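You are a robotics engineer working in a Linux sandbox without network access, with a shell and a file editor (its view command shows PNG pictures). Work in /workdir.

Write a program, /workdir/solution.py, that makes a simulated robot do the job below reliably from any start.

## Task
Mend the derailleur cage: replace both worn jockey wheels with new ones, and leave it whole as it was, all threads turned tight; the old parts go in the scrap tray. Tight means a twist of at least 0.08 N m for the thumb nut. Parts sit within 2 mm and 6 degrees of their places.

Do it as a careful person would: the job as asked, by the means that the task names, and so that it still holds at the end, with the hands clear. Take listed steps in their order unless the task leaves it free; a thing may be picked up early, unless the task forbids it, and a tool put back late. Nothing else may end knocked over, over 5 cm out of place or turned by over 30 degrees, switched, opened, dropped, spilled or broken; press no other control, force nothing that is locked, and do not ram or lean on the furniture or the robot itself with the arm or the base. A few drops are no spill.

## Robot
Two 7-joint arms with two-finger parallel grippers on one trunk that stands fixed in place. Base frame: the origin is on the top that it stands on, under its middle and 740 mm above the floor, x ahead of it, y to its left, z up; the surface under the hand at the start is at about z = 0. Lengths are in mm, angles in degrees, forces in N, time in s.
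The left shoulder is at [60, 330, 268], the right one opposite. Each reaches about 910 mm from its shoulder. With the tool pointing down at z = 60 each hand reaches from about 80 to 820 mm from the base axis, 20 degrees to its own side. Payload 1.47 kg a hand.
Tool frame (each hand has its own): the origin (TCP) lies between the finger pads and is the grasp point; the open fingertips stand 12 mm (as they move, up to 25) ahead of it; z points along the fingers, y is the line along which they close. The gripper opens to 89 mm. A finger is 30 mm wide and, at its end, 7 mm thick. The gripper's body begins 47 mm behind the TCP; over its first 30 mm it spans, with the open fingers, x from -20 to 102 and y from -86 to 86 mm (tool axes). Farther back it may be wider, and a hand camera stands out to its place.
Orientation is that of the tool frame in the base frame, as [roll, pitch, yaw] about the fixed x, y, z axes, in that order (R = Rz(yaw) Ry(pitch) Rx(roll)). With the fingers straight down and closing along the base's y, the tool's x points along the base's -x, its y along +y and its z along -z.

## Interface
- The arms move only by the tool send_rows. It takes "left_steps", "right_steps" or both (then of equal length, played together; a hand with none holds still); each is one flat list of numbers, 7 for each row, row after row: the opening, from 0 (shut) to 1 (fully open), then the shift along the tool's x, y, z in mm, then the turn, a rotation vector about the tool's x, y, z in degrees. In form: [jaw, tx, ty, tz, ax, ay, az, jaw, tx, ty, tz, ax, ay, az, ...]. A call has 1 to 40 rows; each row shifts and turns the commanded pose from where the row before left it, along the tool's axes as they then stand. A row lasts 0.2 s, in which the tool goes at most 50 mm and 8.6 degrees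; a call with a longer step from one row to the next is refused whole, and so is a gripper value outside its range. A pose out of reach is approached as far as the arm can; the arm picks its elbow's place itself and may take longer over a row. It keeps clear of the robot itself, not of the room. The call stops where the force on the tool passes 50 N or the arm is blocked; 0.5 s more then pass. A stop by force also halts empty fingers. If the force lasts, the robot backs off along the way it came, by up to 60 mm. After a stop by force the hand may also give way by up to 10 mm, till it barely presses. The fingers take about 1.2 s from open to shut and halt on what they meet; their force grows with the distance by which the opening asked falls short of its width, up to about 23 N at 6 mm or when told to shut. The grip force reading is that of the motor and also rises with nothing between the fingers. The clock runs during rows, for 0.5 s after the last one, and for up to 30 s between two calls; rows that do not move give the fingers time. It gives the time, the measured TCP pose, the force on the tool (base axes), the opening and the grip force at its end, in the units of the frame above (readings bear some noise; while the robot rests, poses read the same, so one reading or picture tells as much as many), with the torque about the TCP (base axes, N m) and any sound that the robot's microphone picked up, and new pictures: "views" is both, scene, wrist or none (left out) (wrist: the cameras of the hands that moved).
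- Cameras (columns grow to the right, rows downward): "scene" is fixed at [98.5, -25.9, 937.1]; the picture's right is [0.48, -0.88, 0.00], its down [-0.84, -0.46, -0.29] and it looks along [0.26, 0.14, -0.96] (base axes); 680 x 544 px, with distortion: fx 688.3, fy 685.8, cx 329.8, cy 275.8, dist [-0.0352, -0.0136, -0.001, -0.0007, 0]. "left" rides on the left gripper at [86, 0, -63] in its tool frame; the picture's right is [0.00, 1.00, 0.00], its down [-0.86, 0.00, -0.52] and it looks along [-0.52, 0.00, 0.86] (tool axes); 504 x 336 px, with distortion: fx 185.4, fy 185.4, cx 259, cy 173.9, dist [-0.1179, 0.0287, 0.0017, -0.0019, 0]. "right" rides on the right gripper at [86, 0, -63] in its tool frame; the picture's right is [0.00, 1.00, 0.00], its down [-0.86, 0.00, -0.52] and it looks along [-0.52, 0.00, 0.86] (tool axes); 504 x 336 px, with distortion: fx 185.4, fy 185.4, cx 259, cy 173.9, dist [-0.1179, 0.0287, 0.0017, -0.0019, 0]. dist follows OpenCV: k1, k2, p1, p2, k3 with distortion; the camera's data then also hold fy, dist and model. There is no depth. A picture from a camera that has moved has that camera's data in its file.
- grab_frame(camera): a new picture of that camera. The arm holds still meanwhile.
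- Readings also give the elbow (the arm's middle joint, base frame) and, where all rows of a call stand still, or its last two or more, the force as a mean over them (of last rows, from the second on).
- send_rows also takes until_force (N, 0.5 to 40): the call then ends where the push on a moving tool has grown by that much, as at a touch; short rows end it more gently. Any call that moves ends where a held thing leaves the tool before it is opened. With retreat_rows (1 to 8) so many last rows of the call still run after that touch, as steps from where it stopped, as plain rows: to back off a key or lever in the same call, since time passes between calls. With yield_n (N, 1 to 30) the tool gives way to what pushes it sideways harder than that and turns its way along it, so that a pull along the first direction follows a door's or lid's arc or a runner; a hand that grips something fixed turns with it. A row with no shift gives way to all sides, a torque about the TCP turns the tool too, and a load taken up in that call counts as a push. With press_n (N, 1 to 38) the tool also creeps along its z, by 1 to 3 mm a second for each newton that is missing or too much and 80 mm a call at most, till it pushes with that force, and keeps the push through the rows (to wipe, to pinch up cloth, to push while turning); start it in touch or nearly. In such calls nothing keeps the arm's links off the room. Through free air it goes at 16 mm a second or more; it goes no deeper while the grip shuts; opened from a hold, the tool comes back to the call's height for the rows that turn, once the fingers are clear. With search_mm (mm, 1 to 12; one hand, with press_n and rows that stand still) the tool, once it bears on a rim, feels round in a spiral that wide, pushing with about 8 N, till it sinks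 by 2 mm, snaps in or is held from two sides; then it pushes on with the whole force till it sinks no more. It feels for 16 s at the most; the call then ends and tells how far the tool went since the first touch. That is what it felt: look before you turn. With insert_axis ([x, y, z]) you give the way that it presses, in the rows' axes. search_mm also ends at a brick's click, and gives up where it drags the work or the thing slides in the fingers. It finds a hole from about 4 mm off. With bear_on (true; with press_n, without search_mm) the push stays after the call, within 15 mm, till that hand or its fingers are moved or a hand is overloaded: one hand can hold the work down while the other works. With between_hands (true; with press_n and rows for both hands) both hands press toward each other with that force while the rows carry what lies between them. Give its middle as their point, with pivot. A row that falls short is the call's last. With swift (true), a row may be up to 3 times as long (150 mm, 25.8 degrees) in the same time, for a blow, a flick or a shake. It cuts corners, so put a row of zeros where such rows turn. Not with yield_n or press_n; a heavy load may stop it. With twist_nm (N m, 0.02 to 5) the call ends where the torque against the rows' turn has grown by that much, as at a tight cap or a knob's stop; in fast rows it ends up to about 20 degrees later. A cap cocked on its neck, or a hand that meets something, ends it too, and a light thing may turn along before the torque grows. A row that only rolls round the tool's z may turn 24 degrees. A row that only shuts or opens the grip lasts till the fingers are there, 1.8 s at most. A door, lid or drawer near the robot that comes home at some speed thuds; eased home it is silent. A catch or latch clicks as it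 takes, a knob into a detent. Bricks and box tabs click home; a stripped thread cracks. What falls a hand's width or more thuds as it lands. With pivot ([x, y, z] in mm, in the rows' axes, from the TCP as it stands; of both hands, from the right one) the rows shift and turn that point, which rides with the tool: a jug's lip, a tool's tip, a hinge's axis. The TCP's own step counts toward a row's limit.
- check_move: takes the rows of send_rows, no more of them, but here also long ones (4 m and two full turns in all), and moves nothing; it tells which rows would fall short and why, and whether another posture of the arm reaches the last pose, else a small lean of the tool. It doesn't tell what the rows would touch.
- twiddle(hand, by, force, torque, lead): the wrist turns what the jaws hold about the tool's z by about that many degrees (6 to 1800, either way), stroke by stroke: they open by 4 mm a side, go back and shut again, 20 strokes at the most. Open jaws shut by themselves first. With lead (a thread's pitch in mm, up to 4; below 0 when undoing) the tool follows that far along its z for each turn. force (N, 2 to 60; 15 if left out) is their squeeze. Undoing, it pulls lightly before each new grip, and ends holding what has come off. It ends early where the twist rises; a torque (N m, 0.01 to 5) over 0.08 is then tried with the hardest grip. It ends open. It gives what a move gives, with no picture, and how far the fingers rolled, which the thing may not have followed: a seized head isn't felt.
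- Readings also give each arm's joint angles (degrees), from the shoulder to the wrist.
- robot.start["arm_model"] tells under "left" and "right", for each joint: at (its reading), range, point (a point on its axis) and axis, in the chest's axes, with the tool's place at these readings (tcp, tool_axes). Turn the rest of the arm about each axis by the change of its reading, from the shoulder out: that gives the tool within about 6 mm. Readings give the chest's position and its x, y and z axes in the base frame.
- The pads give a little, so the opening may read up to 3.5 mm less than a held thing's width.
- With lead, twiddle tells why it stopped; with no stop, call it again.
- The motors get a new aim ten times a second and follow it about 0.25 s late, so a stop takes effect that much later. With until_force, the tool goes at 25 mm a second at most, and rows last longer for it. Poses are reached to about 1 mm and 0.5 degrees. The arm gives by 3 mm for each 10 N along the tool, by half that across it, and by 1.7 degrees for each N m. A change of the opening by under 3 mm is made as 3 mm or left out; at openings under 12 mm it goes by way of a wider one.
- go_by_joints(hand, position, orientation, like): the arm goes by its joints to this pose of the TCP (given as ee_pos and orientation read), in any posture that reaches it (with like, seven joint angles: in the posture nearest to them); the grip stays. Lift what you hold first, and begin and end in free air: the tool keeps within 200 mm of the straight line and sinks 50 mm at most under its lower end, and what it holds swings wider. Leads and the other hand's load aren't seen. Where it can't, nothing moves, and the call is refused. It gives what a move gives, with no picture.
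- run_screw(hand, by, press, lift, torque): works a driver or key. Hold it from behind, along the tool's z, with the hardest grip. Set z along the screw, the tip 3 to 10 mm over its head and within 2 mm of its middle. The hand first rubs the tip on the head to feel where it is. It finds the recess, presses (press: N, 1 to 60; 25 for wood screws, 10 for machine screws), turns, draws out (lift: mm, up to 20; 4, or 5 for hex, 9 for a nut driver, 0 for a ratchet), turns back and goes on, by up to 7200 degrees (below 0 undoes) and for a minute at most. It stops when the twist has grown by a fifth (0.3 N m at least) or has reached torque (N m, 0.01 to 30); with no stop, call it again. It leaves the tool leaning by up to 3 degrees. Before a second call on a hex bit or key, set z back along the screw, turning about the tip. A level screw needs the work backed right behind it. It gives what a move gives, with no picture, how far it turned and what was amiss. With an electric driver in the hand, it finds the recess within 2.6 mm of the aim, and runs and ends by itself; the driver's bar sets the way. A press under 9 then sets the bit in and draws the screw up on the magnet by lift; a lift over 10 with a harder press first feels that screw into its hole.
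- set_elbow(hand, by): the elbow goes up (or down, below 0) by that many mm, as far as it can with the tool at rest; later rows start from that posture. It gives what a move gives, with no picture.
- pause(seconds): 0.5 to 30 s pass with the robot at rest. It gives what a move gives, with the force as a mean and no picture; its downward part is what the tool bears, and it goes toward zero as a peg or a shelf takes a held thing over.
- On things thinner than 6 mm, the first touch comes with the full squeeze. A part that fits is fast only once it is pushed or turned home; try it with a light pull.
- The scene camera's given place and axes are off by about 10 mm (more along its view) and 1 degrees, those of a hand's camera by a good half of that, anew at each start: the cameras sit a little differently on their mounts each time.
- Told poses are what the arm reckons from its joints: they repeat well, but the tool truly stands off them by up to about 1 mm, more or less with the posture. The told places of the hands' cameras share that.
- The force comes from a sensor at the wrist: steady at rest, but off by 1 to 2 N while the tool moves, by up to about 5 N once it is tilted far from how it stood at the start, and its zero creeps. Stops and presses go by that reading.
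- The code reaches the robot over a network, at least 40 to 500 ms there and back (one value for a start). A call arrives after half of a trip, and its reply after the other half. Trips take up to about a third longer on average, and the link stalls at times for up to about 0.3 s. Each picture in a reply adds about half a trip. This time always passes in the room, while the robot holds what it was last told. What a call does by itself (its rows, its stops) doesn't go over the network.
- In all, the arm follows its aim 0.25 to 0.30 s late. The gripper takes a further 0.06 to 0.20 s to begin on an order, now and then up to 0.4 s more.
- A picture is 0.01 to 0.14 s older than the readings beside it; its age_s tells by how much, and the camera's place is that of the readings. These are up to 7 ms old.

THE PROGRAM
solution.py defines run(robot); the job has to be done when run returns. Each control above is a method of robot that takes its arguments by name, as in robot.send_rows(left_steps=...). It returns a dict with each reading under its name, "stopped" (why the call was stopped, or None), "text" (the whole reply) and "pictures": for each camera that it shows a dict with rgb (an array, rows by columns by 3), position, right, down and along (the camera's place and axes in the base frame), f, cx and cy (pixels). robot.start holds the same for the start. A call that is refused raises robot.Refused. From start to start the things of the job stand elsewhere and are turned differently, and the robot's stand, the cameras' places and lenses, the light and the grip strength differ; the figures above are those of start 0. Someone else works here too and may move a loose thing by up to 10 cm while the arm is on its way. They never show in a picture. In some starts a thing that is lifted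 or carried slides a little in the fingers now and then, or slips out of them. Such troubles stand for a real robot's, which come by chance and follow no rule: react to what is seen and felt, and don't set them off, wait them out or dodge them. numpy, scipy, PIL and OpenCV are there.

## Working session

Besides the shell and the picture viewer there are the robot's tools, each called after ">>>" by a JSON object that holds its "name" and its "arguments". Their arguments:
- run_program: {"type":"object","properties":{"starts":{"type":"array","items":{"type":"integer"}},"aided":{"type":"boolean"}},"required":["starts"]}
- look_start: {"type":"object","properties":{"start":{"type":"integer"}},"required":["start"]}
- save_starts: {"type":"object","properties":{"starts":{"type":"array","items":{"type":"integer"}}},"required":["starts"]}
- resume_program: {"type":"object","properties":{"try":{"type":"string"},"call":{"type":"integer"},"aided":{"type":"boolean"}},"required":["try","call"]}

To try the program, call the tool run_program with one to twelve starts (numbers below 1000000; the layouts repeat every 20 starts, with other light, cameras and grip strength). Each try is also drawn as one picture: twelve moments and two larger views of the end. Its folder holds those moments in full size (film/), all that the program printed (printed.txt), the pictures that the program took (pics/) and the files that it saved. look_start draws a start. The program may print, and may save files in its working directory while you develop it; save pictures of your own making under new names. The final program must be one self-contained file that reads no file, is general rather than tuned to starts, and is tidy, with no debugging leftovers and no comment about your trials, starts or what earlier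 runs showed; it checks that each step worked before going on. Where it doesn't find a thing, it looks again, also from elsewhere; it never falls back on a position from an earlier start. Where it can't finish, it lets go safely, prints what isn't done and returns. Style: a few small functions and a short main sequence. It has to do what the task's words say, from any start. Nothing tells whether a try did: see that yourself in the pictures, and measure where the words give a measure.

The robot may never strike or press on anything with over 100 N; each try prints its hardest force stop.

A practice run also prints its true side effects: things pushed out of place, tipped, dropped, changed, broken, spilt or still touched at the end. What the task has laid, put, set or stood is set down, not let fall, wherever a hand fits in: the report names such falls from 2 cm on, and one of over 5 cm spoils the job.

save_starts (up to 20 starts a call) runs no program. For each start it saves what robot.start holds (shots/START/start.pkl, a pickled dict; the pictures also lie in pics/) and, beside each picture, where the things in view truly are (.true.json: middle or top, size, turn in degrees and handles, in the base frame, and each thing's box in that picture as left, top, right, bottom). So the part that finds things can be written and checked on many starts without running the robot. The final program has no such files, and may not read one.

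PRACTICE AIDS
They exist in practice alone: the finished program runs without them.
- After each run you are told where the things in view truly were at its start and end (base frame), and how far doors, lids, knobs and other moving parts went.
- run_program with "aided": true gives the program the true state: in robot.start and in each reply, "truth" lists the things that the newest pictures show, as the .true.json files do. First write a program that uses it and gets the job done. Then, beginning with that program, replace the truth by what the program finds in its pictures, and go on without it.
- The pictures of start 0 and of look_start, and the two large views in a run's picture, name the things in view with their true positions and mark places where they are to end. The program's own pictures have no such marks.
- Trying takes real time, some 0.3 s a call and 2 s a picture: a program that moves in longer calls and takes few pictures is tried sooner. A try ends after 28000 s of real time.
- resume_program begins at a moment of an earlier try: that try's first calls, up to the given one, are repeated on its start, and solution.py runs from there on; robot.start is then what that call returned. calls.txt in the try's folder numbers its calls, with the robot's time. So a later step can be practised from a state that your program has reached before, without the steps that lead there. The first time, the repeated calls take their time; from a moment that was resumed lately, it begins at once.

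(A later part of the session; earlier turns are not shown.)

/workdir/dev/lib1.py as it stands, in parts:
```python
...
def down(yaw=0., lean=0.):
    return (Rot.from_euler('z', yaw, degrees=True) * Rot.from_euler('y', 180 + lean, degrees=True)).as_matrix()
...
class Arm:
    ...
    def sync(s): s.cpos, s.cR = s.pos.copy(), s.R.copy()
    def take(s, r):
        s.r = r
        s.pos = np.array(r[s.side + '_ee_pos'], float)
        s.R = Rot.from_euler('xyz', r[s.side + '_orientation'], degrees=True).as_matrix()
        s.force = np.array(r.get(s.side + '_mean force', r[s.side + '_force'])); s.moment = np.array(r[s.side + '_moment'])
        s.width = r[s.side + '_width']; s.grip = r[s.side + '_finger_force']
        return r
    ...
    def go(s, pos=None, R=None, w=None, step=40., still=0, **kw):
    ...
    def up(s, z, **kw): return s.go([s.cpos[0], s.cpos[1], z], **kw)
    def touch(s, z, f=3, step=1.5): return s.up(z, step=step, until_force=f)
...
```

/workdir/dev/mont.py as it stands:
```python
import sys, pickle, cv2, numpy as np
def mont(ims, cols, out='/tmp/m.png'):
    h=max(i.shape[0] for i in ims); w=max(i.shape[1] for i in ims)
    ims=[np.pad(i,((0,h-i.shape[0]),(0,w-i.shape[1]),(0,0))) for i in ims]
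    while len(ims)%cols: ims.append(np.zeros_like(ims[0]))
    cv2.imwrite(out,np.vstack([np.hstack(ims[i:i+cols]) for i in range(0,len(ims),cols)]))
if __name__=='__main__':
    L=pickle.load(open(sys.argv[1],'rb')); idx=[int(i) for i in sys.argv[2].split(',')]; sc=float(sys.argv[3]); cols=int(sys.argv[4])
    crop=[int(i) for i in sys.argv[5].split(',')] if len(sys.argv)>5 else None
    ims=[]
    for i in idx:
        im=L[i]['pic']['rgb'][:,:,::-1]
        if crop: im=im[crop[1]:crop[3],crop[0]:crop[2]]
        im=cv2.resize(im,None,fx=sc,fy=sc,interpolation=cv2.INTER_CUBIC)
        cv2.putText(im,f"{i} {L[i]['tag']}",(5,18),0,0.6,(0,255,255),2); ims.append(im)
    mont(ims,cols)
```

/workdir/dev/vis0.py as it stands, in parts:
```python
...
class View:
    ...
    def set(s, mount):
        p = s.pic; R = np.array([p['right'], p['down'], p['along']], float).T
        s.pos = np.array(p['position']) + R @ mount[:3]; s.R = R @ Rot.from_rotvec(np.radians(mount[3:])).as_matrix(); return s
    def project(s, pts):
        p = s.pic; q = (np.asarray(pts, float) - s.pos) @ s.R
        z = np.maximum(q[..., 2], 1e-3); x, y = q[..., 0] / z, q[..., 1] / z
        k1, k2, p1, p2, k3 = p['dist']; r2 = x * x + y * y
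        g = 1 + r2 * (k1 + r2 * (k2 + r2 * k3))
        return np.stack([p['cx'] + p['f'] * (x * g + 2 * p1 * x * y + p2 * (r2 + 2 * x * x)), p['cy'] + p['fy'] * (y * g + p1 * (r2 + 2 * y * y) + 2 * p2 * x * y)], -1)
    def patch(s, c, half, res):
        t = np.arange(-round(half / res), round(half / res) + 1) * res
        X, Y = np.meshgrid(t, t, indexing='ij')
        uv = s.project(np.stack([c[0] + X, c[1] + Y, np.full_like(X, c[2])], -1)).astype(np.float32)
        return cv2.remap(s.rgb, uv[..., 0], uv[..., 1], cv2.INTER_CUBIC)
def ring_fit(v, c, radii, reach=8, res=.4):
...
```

```bash
cd /workdir; cat > dev/mv.sh <<'EOF'
sed 's/ang \[[^]]*\]//; s/M \[[^]]*\]//; s/stopped in row [0-9]* (right hand)//; s/  */ /g; s/the force on the tool changed by as mu/touch/' | cut -c1-190
EOF
tail -12 runs/010_start1/moves.txt | sh dev/mv.sh; python3 - <<'EOF'
import pickle
L=pickle.load(open('runs/010_start1/log.pkl','rb'))
for l in L[-6:]:
    print(l['tag'],l['pos'],l['width'],[(t['centre'],t['tilt']) for t in l['truth'] if 'nut' in t['name']])
EOF
```

```text
go [456.8 -64.6 100. ] -> [457.5 -65.8 99.2] F [ 0.4 -0.2 0.3] w 59.6 0.1 t 815.9 []
go [386. -65. 100.] -> [386.5 -64.3 100. ] F [ 0.1 -0.4 0.1] w 26.8 0.0 t 817.8 []
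go [386.1 -64.86 43.7 ] -> [386.7 -64.9 43.8] F [ 0.7 -0.3 0.4] w 26.8 0.0 t 818.8 []
go [386.22 -64.87 30.7 ] -> [386.5 -64.6 30.5] F [ 0.2 -0.4 0.1] w 26.8 0.1 t 821.2 []
go [386.28 -64.81 30.66] -> [386.5 -64.7 30.5] F [ 0.42 -0.62 -0.03] w 17.6 28.3 t 823.1 []
go [386. -65. 92.5] -> [385.7 -65. 93.2] F [ 0.2 -0.4 0.1] w 17.6 27.7 t 824.6 []
go [330. 95. 92.5] -> [380.2 -48.1 92.9] F [ 0.4 -0.5 -0.2] w 17.6 28.0 t 825.7 ["right hand out of reach, approached as far as the arm can: row 2 (row 2: the arm would meet the robot's body
go [340.04 66.38 84.5 ] -> [380.2 -47.3 84.2] F [-0.1 0. -0.1] w 17.6 27.6 t 827.6 []
twiddle -> [379.6 -47.6 81.4] F [ 0.06 -0.53 0.17] w 0.0 22.9 t 843.8 ['fingers rolled: 0.0', 'strokes: 0', 'stopped: the grip shut on nothing']
go [379.6 -47.6 81.4] -> [379.6 -47.5 81.4] F [ 0.06 -0.55 0.16] w 26.8 0.1 t 845.6 []
go [379.6 -47.6 100. ] -> [378.8 -48.3 99.7] F [ 0.4 -0.7 -0.2] w 26.8 0.1 t 846.4 []
go [360. -20. 200.] -> [360.8 -20.4 200.5] F [ 0. -0.1 -0.5] w 26.8 0.0 t 851.8 []
held nut [329.5  25.1  91.5] 17.6 [([386.0, -65.0, 9.0], 0), ([329.0, 26.0, 71.0], 0)]
look nut [457.5 -65.8  99.2] 59.6 [([386.0, -65.0, 9.0], 0), ([330.0, 25.0, 59.0], 0)]
grip nut [386.5 -64.7  30.5] 17.6 [([386.0, -65.0, 9.0], 0), ([330.0, 25.0, 59.0], 0)]
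held nut [385.7 -65.   93.2] 17.6 [([385.0, -65.0, 72.0], 0), ([330.0, 25.0, 59.0], 0)]
held nut [380.2 -48.1  92.9] 17.6 [([379.0, -48.0, 71.0], 0), ([330.0, 25.0, 59.0], 0)]
end [360.8 -20.4 200.5] 26.8 [([379.0, -47.0, 9.0], 0), ([330.0, 25.0, 59.0], 0)]
```

```bash
cd /workdir; grep -h "out of reach\|blocked" runs/010_start*/moves.txt | sed 's/ang \[[^]]*\]//; s/M \[[^]]*\]//; s/  */ /g' | cut -c1-330; python3 - <<'EOF'
import cv2,glob,sys
sys.path.insert(0,'dev')
from mont import mont
f=sorted(glob.glob('runs/010_start1/film/*')); print(f)
mont([cv2.imread(f[i]) for i in (3,8,10,11)],2)
EOF
```

```text
go [330. 95. 92.5] -> [380.2 -48.1 92.9] F [ 0.4 -0.5 -0.2] w 17.6 28.0 t 825.7 ["right hand out of reach, approached as far as the arm can: row 2 (row 2: the arm would meet the robot's body; short by 19.0 mm and 0.0 degrees)"]
['runs/010_start1/film/00_0s.png', 'runs/010_start1/film/01_14s.png', 'runs/010_start1/film/02_27s.png', 'runs/010_start1/film/03_172s.png', 'runs/010_start1/film/04_229s.png', 'runs/010_start1/film/05_381s.png', 'runs/010_start1/film/06_475s.png', 'runs/010_start1/film/07_529s.png', 'runs/010_start1/film/08_590s.png', 'runs/010_start1/film/09_660s.png', 'runs/010_start1/film/10_785s.png', 'runs/010_start1/film/11_852s.png']
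```

View /tmp/m.png

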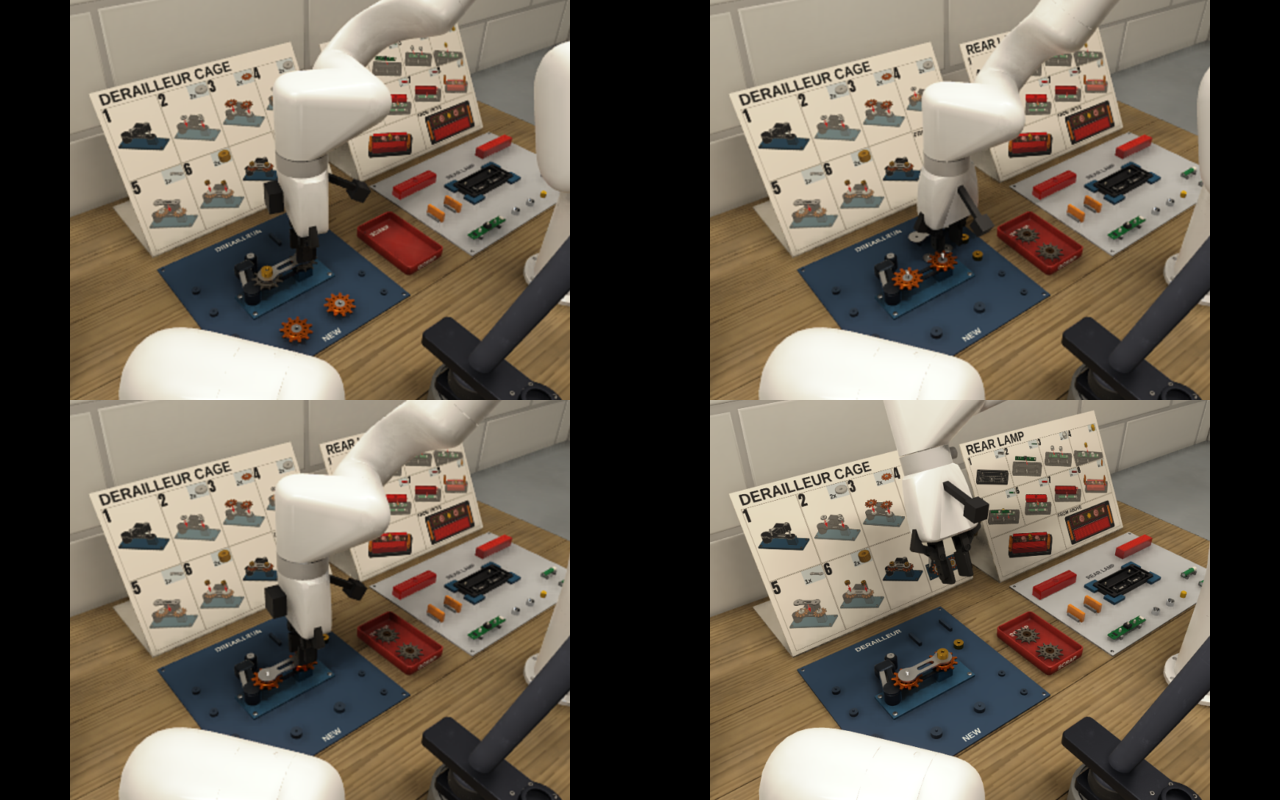

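```bash
cd /workdir; cat dev/lib1.py > solution.py; cat >> solution.py <<'EOF'

def run(robot):
    a = Arm(robot, 'right'); b = Arm(robot, 'left')
    a.show = b.show = lambda *k: None
    b.up(max(b.pos[2], 340)); b.go([280, 500, 380])
    def J(tag): print(tag, a.pos, a.r['right_joint angles'], a.r['right_elbow'], a.r['clock'], a.r['stopped'])
    c = np.array([330., 60, 0])
    a.go(c + [0, 0, 120], down(0)); J('start')
    for k in range(3):
        a.go(c + [0, 0, 120], down(-90)); J('-90'); a.go(c + [0, 0, 120], down(-179)); J('-180'); a.go(c + [100, -100, 120], down(-90)); a.go(c + [0, -100, 120], down(0)); a.go(c + [0, 0, 120], down(0)); J('loop')
    r = a.take(robot.set_elbow(hand='right', by=150)); J('elbow'); print(r['text'][-300:])
    a.go(c + [0, 0, 150], down(0)); J('up')
    r = a.take(robot.go_by_joints(hand='right', position=list(c + [0, 0, 150]), orientation=[180, 0, 180], like=[55, 15, 0, 110, 0, 60, -120])); J('joints'); a.sync()
    a.go(c + [0, 0, 120], down(0), w=0); J('down')
    a.go(c + [0, 0, 120], down(-90)); J('-90'); a.go(c + [0, 0, 120], down(0)); J('0')
    for uv, yaw in [((78, 25), 0), ((60, 50), -90), ((35, 55), 0), ((0, 72), -90), ((-27, 0), -90), ((-100, 125), 0), ((-100, 131.5), -90), ((-46, -115), 0), ((50, -60), 0)]:
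        a.go(c + [*uv, 100], down(yaw)); a.touch(50, step=2) 
        if not a.r['stopped']: a.touch(25, step=2)
        print(uv, round(a.pos[2] - 25.2, 1)); a.up(100)
    J('end')
EOF
```

```text
(no output)
```

>>> {"name": "run_program", "arguments": {"starts": [1], "aided": true}}

```text
start 1: the program ran to its end; ended at 153 s after 56 calls; force stops 0; side effects: none; picture: runs/011_start1/film.png
truly, at the start (base frame, mm): new jockey wheel middle [238.0, 105.0, 15.0], turned -90.0 degrees; new jockey wheel middle [238.0, 20.0, 15.0], turned -90.0 degrees; cage plate middle [330.0, 60.0, 52.0], turned -90.0 degrees; thumb nut middle [330.0, 95.0, 59.0], turned -90.0 degrees; thumb nut middle [330.0, 25.0, 59.0], turned -90.0 degrees; worn jockey wheel middle [330.0, 95.0, 44.0], turned -90.0 degrees; worn jockey wheel middle [330.0, 25.0, 44.0], turned -90.0 degrees; scrap tray top [295.0, -168.0, 3.0], turned -90.0 degrees; scrap tray middle [295.0, -168.0, 11.0], turned -90.0 degrees; leaflet middle [633.0, -1.0, 133.0], turned -89.0 degrees; side lens middle [310.0, -285.0, 15.0], turned -90.0 degrees; lamp lens middle [405.0, -325.0, 15.0], turned -90.0 degrees; side lens middle [310.0, -335.0, 15.0], turned -90.0 degrees; circuit board middle [222.0, -332.0, 18.0], turned -90.0 degrees
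truly, at the end (base frame, mm): new jockey wheel middle [238.0, 105.0, 15.0], turned -90.0 degrees; new jockey wheel middle [238.0, 20.0, 15.0], turned -90.0 degrees; cage plate middle [330.0, 60.0, 52.0], turned -90.0 degrees; thumb nut middle [330.0, 95.0, 59.0], turned -90.0 degrees; thumb nut middle [330.0, 25.0, 59.0], turned -90.0 degrees; worn jockey wheel middle [330.0, 95.0, 44.0], turned -90.0 degrees; worn jockey wheel middle [330.0, 25.0, 44.0], turned -90.0 degrees; scrap tray top [295.0, -168.0, 3.0], turned -90.0 degrees; scrap tray middle [295.0, -168.0, 11.0], turned -90.0 degrees; leaflet middle [633.0, -1.0, 133.0], turned -89.0 degrees; side lens middle [310.0, -285.0, 15.0], turned -90.0 degrees; lamp lens middle [405.0, -325.0, 15.0], turned -90.0 degrees; leaflet middle [398.0, 650.0, 133.0], turned -90.0 degrees; side lens middle [310.0, -335.0, 15.0], turned -90.0 degrees; seventeen-tooth cog middle [235.0, 562.0, 21.0], turned -90.0 degrees; circuit board middle [222.0, -332.0, 18.0], turned -90.0 degrees
start [328.7  59.6 119.9] [52.8, 9.0, 2.7, 125.0, -0.7, 46.2, -124.1] [117.0, -251.0, 548.9] 6.6 None
-90 [329.3  60.1 120.1] [57.4, 9.1, -2.2, 124.9, 0.7, 46.1, -35.2] [115.0, -248.0, 549.1] 9.6 None
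-180 [329.5  59.8 120.3] [68.1, 9.2, -13.1, 125.1, 3.1, 45.9, 52.4] [106.8, -244.0, 549.1] 12.6 None
loop [330.4  58.7 120.6] [53.8, 8.9, 1.5, 125.2, -0.5, 45.9, -124.4] [116.1, -251.2, 549.1] 20.7 None
-90 [330.9  59.2 120.1] [62.8, 9.2, -7.8, 124.8, 1.7, 46.1, -35.7] [111.1, -246.0, 548.8] 23.7 None
-180 [330.1  60.  120. ] [72.1, 9.5, -17.2, 124.9, 3.9, 46.0, 51.5] [104.9, -242.1, 549.0] 27.5 None
loop [330.2  59.6 119.5] [63.0, 9.2, -7.8, 124.9, 1.4, 46.0, -125.6] [110.9, -245.8, 549.0] 34.8 None
-90 [330.   60.4 120.2] [67.1, 9.4, -12.0, 124.7, 2.7, 46.3, -36.3] [107.9, -243.1, 549.0] 37.8 None
-180 [329.6  59.4 120.2] [77.0, 9.7, -22.2, 125.0, 5.2, 46.2, 50.6] [101.1, -240.0, 548.9] 40.8 None
loop [329.7  60.3 119.7] [68.0, 9.4, -13.0, 124.9, 3.3, 46.0, -127.0] [108.1, -243.0, 548.8] 48.2 None
elbow [329.9  59.9 119.9] [67.9, 9.3, -13.0, 125.0, 3.3, 45.9, -127.0] [108.1, -244.0, 549.0] 49.1 None
width: 88.8
right_finger_force: 0.0
right_joint angles: [67.9, 9.3, -13.0, 125.0, 3.3, 45.9, -127.0]
right_elbow: [108.1, -244.0, 549.0]
right hand out of reach, approached as far as the arm can: row 1
chest position: [-0.2, 0.0, 267.9]
chest axes: [[1.0, 0.0, 0.0], [0.0, 1.0, 0.0], [0.0, 0.0, 1.0]]
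up [330.4  59.1 150.7] [67.6, 6.1, -12.8, 123.3, 2.1, 50.5, -126.3] [102.0, -258.1, 554.0] 49.9 None
joints [329.5  59.7 150.2] [55.7, 6.1, -0.6, 123.2, 0.4, 50.6, -125.0] [107.0, -261.0, 554.0] 51.0 None
down [330.2  59.8 119.2] [55.6, 9.2, -0.2, 124.8, -0.3, 46.1, -124.4] [116.0, -249.1, 548.9] 52.4 None
-90 [331.   60.3 120. ] [60.2, 9.5, -5.0, 124.4, 0.8, 46.5, -35.5] [114.1, -245.8, 548.1] 55.4 None
0 [330.   60.4 119.5] [50.8, 9.2, 4.7, 124.9, -1.2, 45.9, -123.8] [119.0, -250.9, 549.1] 58.5 None
(78, 25) 29.0
(60, 50) 29.1
(35, 55) 27.2
(0, 72) 43.7
(-27, 0) 8.0
(-100, 125) 12.5
(-100, 131.5) 9.9
(-46, -115) 7.3
(50, -60) 3.2
end [379.5   0.2  99.9] [48.7, 8.8, -2.7, 129.3, 0.2, 41.8, -134.3] [125.9, -259.0, 549.9] 152.9 None
```

```bash
cd /workdir; D=$(ls -d runs/* | tail -1); head -12 $D/printed.txt | cut -c1-200
```

```text
start [328.7  59.6 119.9] [52.8, 9.0, 2.7, 125.0, -0.7, 46.2, -124.1] [117.0, -251.0, 548.9] 6.6 None
-90 [329.3  60.1 120.1] [57.4, 9.1, -2.2, 124.9, 0.7, 46.1, -35.2] [115.0, -248.0, 549.1] 9.6 None
-180 [329.5  59.8 120.3] [68.1, 9.2, -13.1, 125.1, 3.1, 45.9, 52.4] [106.8, -244.0, 549.1] 12.6 None
loop [330.4  58.7 120.6] [53.8, 8.9, 1.5, 125.2, -0.5, 45.9, -124.4] [116.1, -251.2, 549.1] 20.7 None
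-90 [330.9  59.2 120.1] [62.8, 9.2, -7.8, 124.8, 1.7, 46.1, -35.7] [111.1, -246.0, 548.8] 23.7 None
-180 [330.1  60.  120. ] [72.1, 9.5, -17.2, 124.9, 3.9, 46.0, 51.5] [104.9, -242.1, 549.0] 27.5 None
loop [330.2  59.6 119.5] [63.0, 9.2, -7.8, 124.9, 1.4, 46.0, -125.6] [110.9, -245.8, 549.0] 34.8 None
-90 [330.   60.4 120.2] [67.1, 9.4, -12.0, 124.7, 2.7, 46.3, -36.3] [107.9, -243.1, 549.0] 37.8 None
-180 [329.6  59.4 120.2] [77.0, 9.7, -22.2, 125.0, 5.2, 46.2, 50.6] [101.1, -240.0, 548.9] 40.8 None
loop [329.7  60.3 119.7] [68.0, 9.4, -13.0, 124.9, 3.3, 46.0, -127.0] [108.1, -243.0, 548.8] 48.2 None
elbow [329.9  59.9 119.9] [67.9, 9.3, -13.0, 125.0, 3.3, 45.9, -127.0] [108.1, -244.0, 549.0] 49.1 None
width: 88.8
```

```bash
cd /workdir; python3 - <<'EOF'
import pickle, cv2, numpy as np, sys
sys.path.insert(0,'dev')
from mont import mont
ims=[]
for s in (1,2,3,8):
    L=pickle.load(open(f'runs/010_start{s}/log.pkl','rb'))
    for i in (0,3,5): ims.append(L[i]['pic']['rgb'][:280,:,::-1])
mont(ims,3)
EOF
```

```text
(no output)
```

View /tmp/m.png

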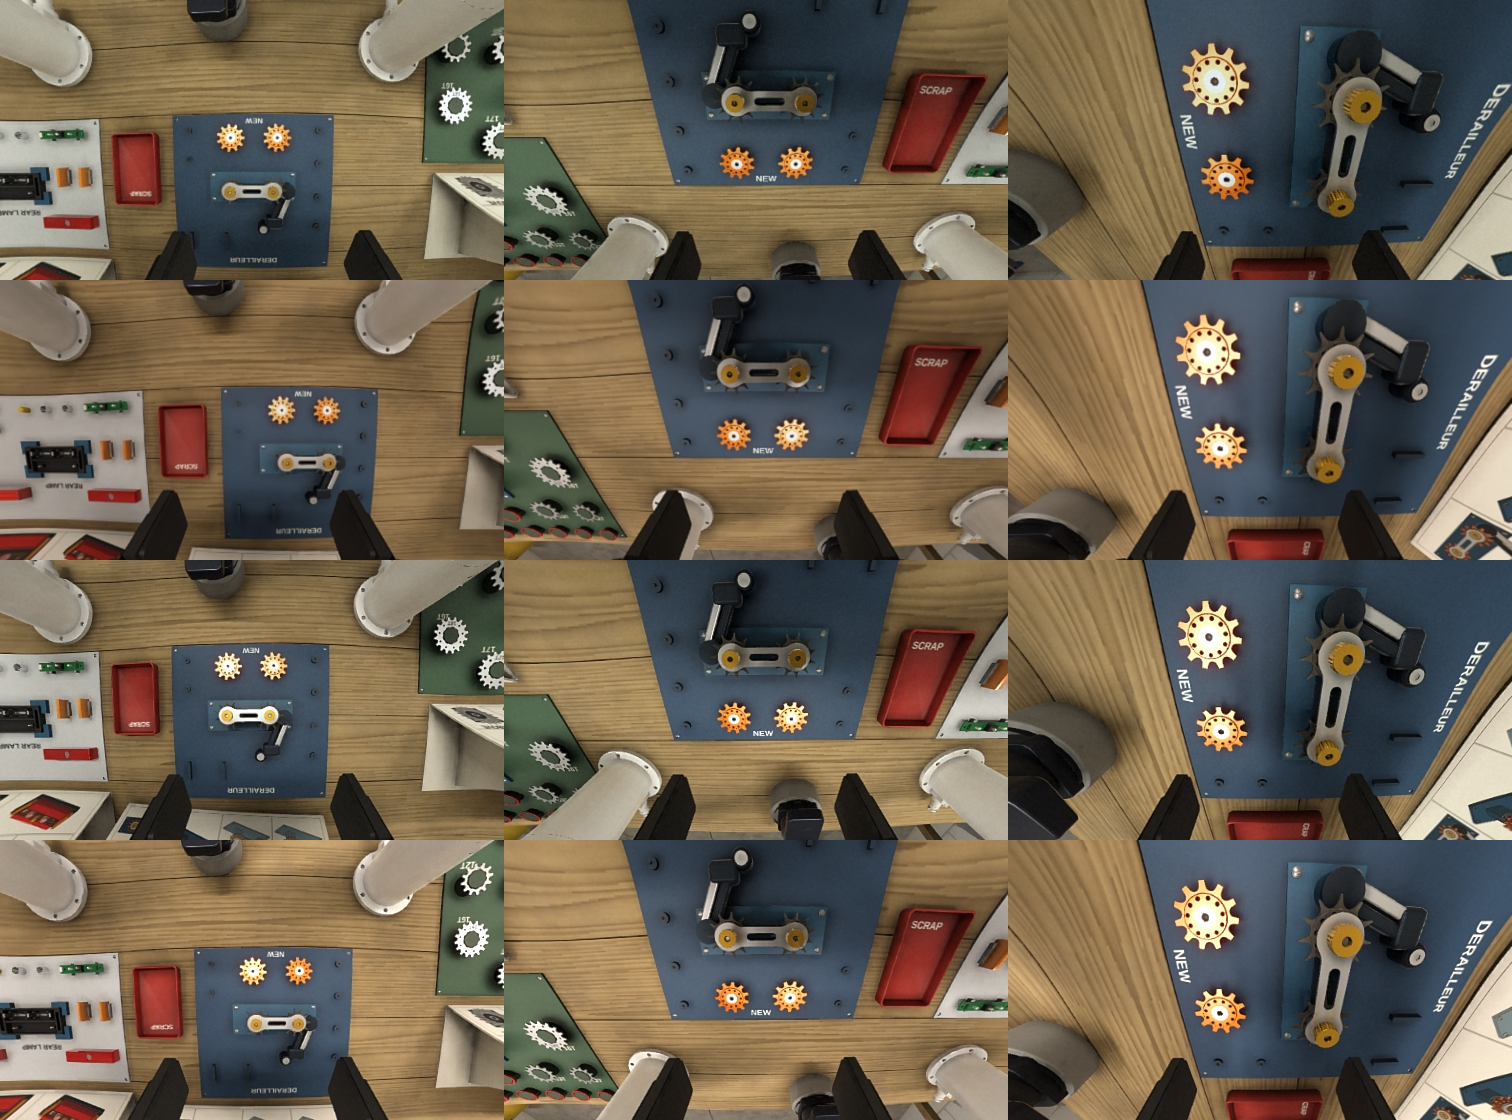

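```bash
cd /workdir; cat > dev/cal1.py <<'EOF'
import sys; sys.path.insert(0,'dev')
from vis0 import *
from mont import mont
L=pickle.load(open('runs/010_start2/log.pkl','rb'))
V=[View(l['pic']) for l in L[1:7]]
c=np.array([330,160,0])
P=np.array([[0,-35,64],[0,35,64],[-92,-40,18],[-92,45,18.]])+c; rad=[[9,2.4],[9,2.4],[12.5-1.6,12.5+1.6,2.7],[12.5-1.6,12.5+1.6,2.7]]
m=np.zeros(6)
def blob(v,p,r):
    im=v.patch(p,r+16,.5); a=np.clip((im[...,0]-im[...,2])/(im[...,0]+im[...,2]+20),-.1,.4) if r<10 else (im[...,0]>150)*1.
    t=np.arange(-2*r-6,2*r+7)*.5; k=(np.hypot(*np.meshgrid(t,t))<r)*1.
    S=cv2.matchTemplate(a.astype('f4'),k.astype('f4'),cv2.TM_CCOEFF); i,j=np.unravel_index(S.argmax(),S.shape)
    return p+[(i-(S.shape[0]-1)/2)*.5,(j-(S.shape[0]-1)/2)*.5,0]
for it in range(3):
    obs=[]
    for k,v in enumerate(V):
        v.set(m)
        for j in range(4):
            uv=v.project(P[j])
            if not(20<uv[0]<484 and 20<uv[1]<235): continue
            q=blob(v,P[j]-[0,0,5 if j<2 else 0],9 if j<2 else 21)+[0,0,5 if j<2 else 0] if it==0 else ring_fit(v,P[j],rad[j] if j<2 else [2.7],2)[0]
            obs.append((k,j,v.project(q)))
    def f(x):
        Q=P.copy(); Q[:,:2]=x[6:].reshape(4,2)
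        return np.concatenate([V[k].set(x[:6]).project(Q[j])-uv for k,j,uv in obs])
    r=least_squares(f,np.r_[m,P[:,:2].ravel()],loss='soft_l1',f_scale=.5); m=r.x[:6]; P[:,:2]=r.x[6:].reshape(4,2)
    print(m,P[:,:2].ravel(),np.sqrt(np.mean(r.fun**2)))
tags=[l['tag'] for l in L]; print([(i,t) for i,t in enumerate(tags) if t.startswith('look')])
def show(i,p,half,res=.125):
    im=View(L[i]['pic'],m).patch(p,half,res); im=(255*(np.clip(im,0,255)/255)**.7).astype('u1')[...,::-1].copy()
    n=im.shape[0]//2
    for t in range(-50,51,5):
        q=int(n+t/res); cv2.line(im,(q,n-(6 if t%10==0 else 3)),(q,n),(0,255,0)); cv2.line(im,(n-(6 if t%10==0 else 3),q),(n,q),(0,255,0))
    return im
ix=lambda t:[i for i,x in enumerate(tags) if x==t]
a=show(ix('look plate')[1],c+[108,-90,15],54)[240:-240]
b=np.hstack([show(ix('look worn')[0],c+[0,-35,47],27)[:432,:432],show(ix('look new')[0],c+[-92,-40,18],27)[:432,:432]])
mont([a,b],1)
EOF
python3 dev/cal1.py
```

```text
[ 0.87 -2.26 11.21 -0.76  0.13 -1.72] [331.48 127.59 328.82 195.6  242.38 121.23 240.03 201.42] 0.9857604145915685
[ 2.31  2.04  5.37 -0.11 -0.45 -0.73] [331.55 126.18 329.78 195.87 240.71 120.37 239.47 203.82] 4.100447886709112
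[ 1.56  2.6   3.14 -0.12 -0.55  0.49] [331.08 125.33 331.26 194.98 239.33 120.77 239.83 205.26] 0.2983597900468866
[(7, 'look nut'), (11, 'look nut'), (15, 'look plate'), (19, 'look shield'), (23, 'look shield'), (28, 'look worn'), (33, 'look worn'), (37, 'look new'), (41, 'look new'), (45, 'look shield'), (49, 'look shield'), (53, 'look plate'), (57, 'look nut'), (61, 'look nut')]
```

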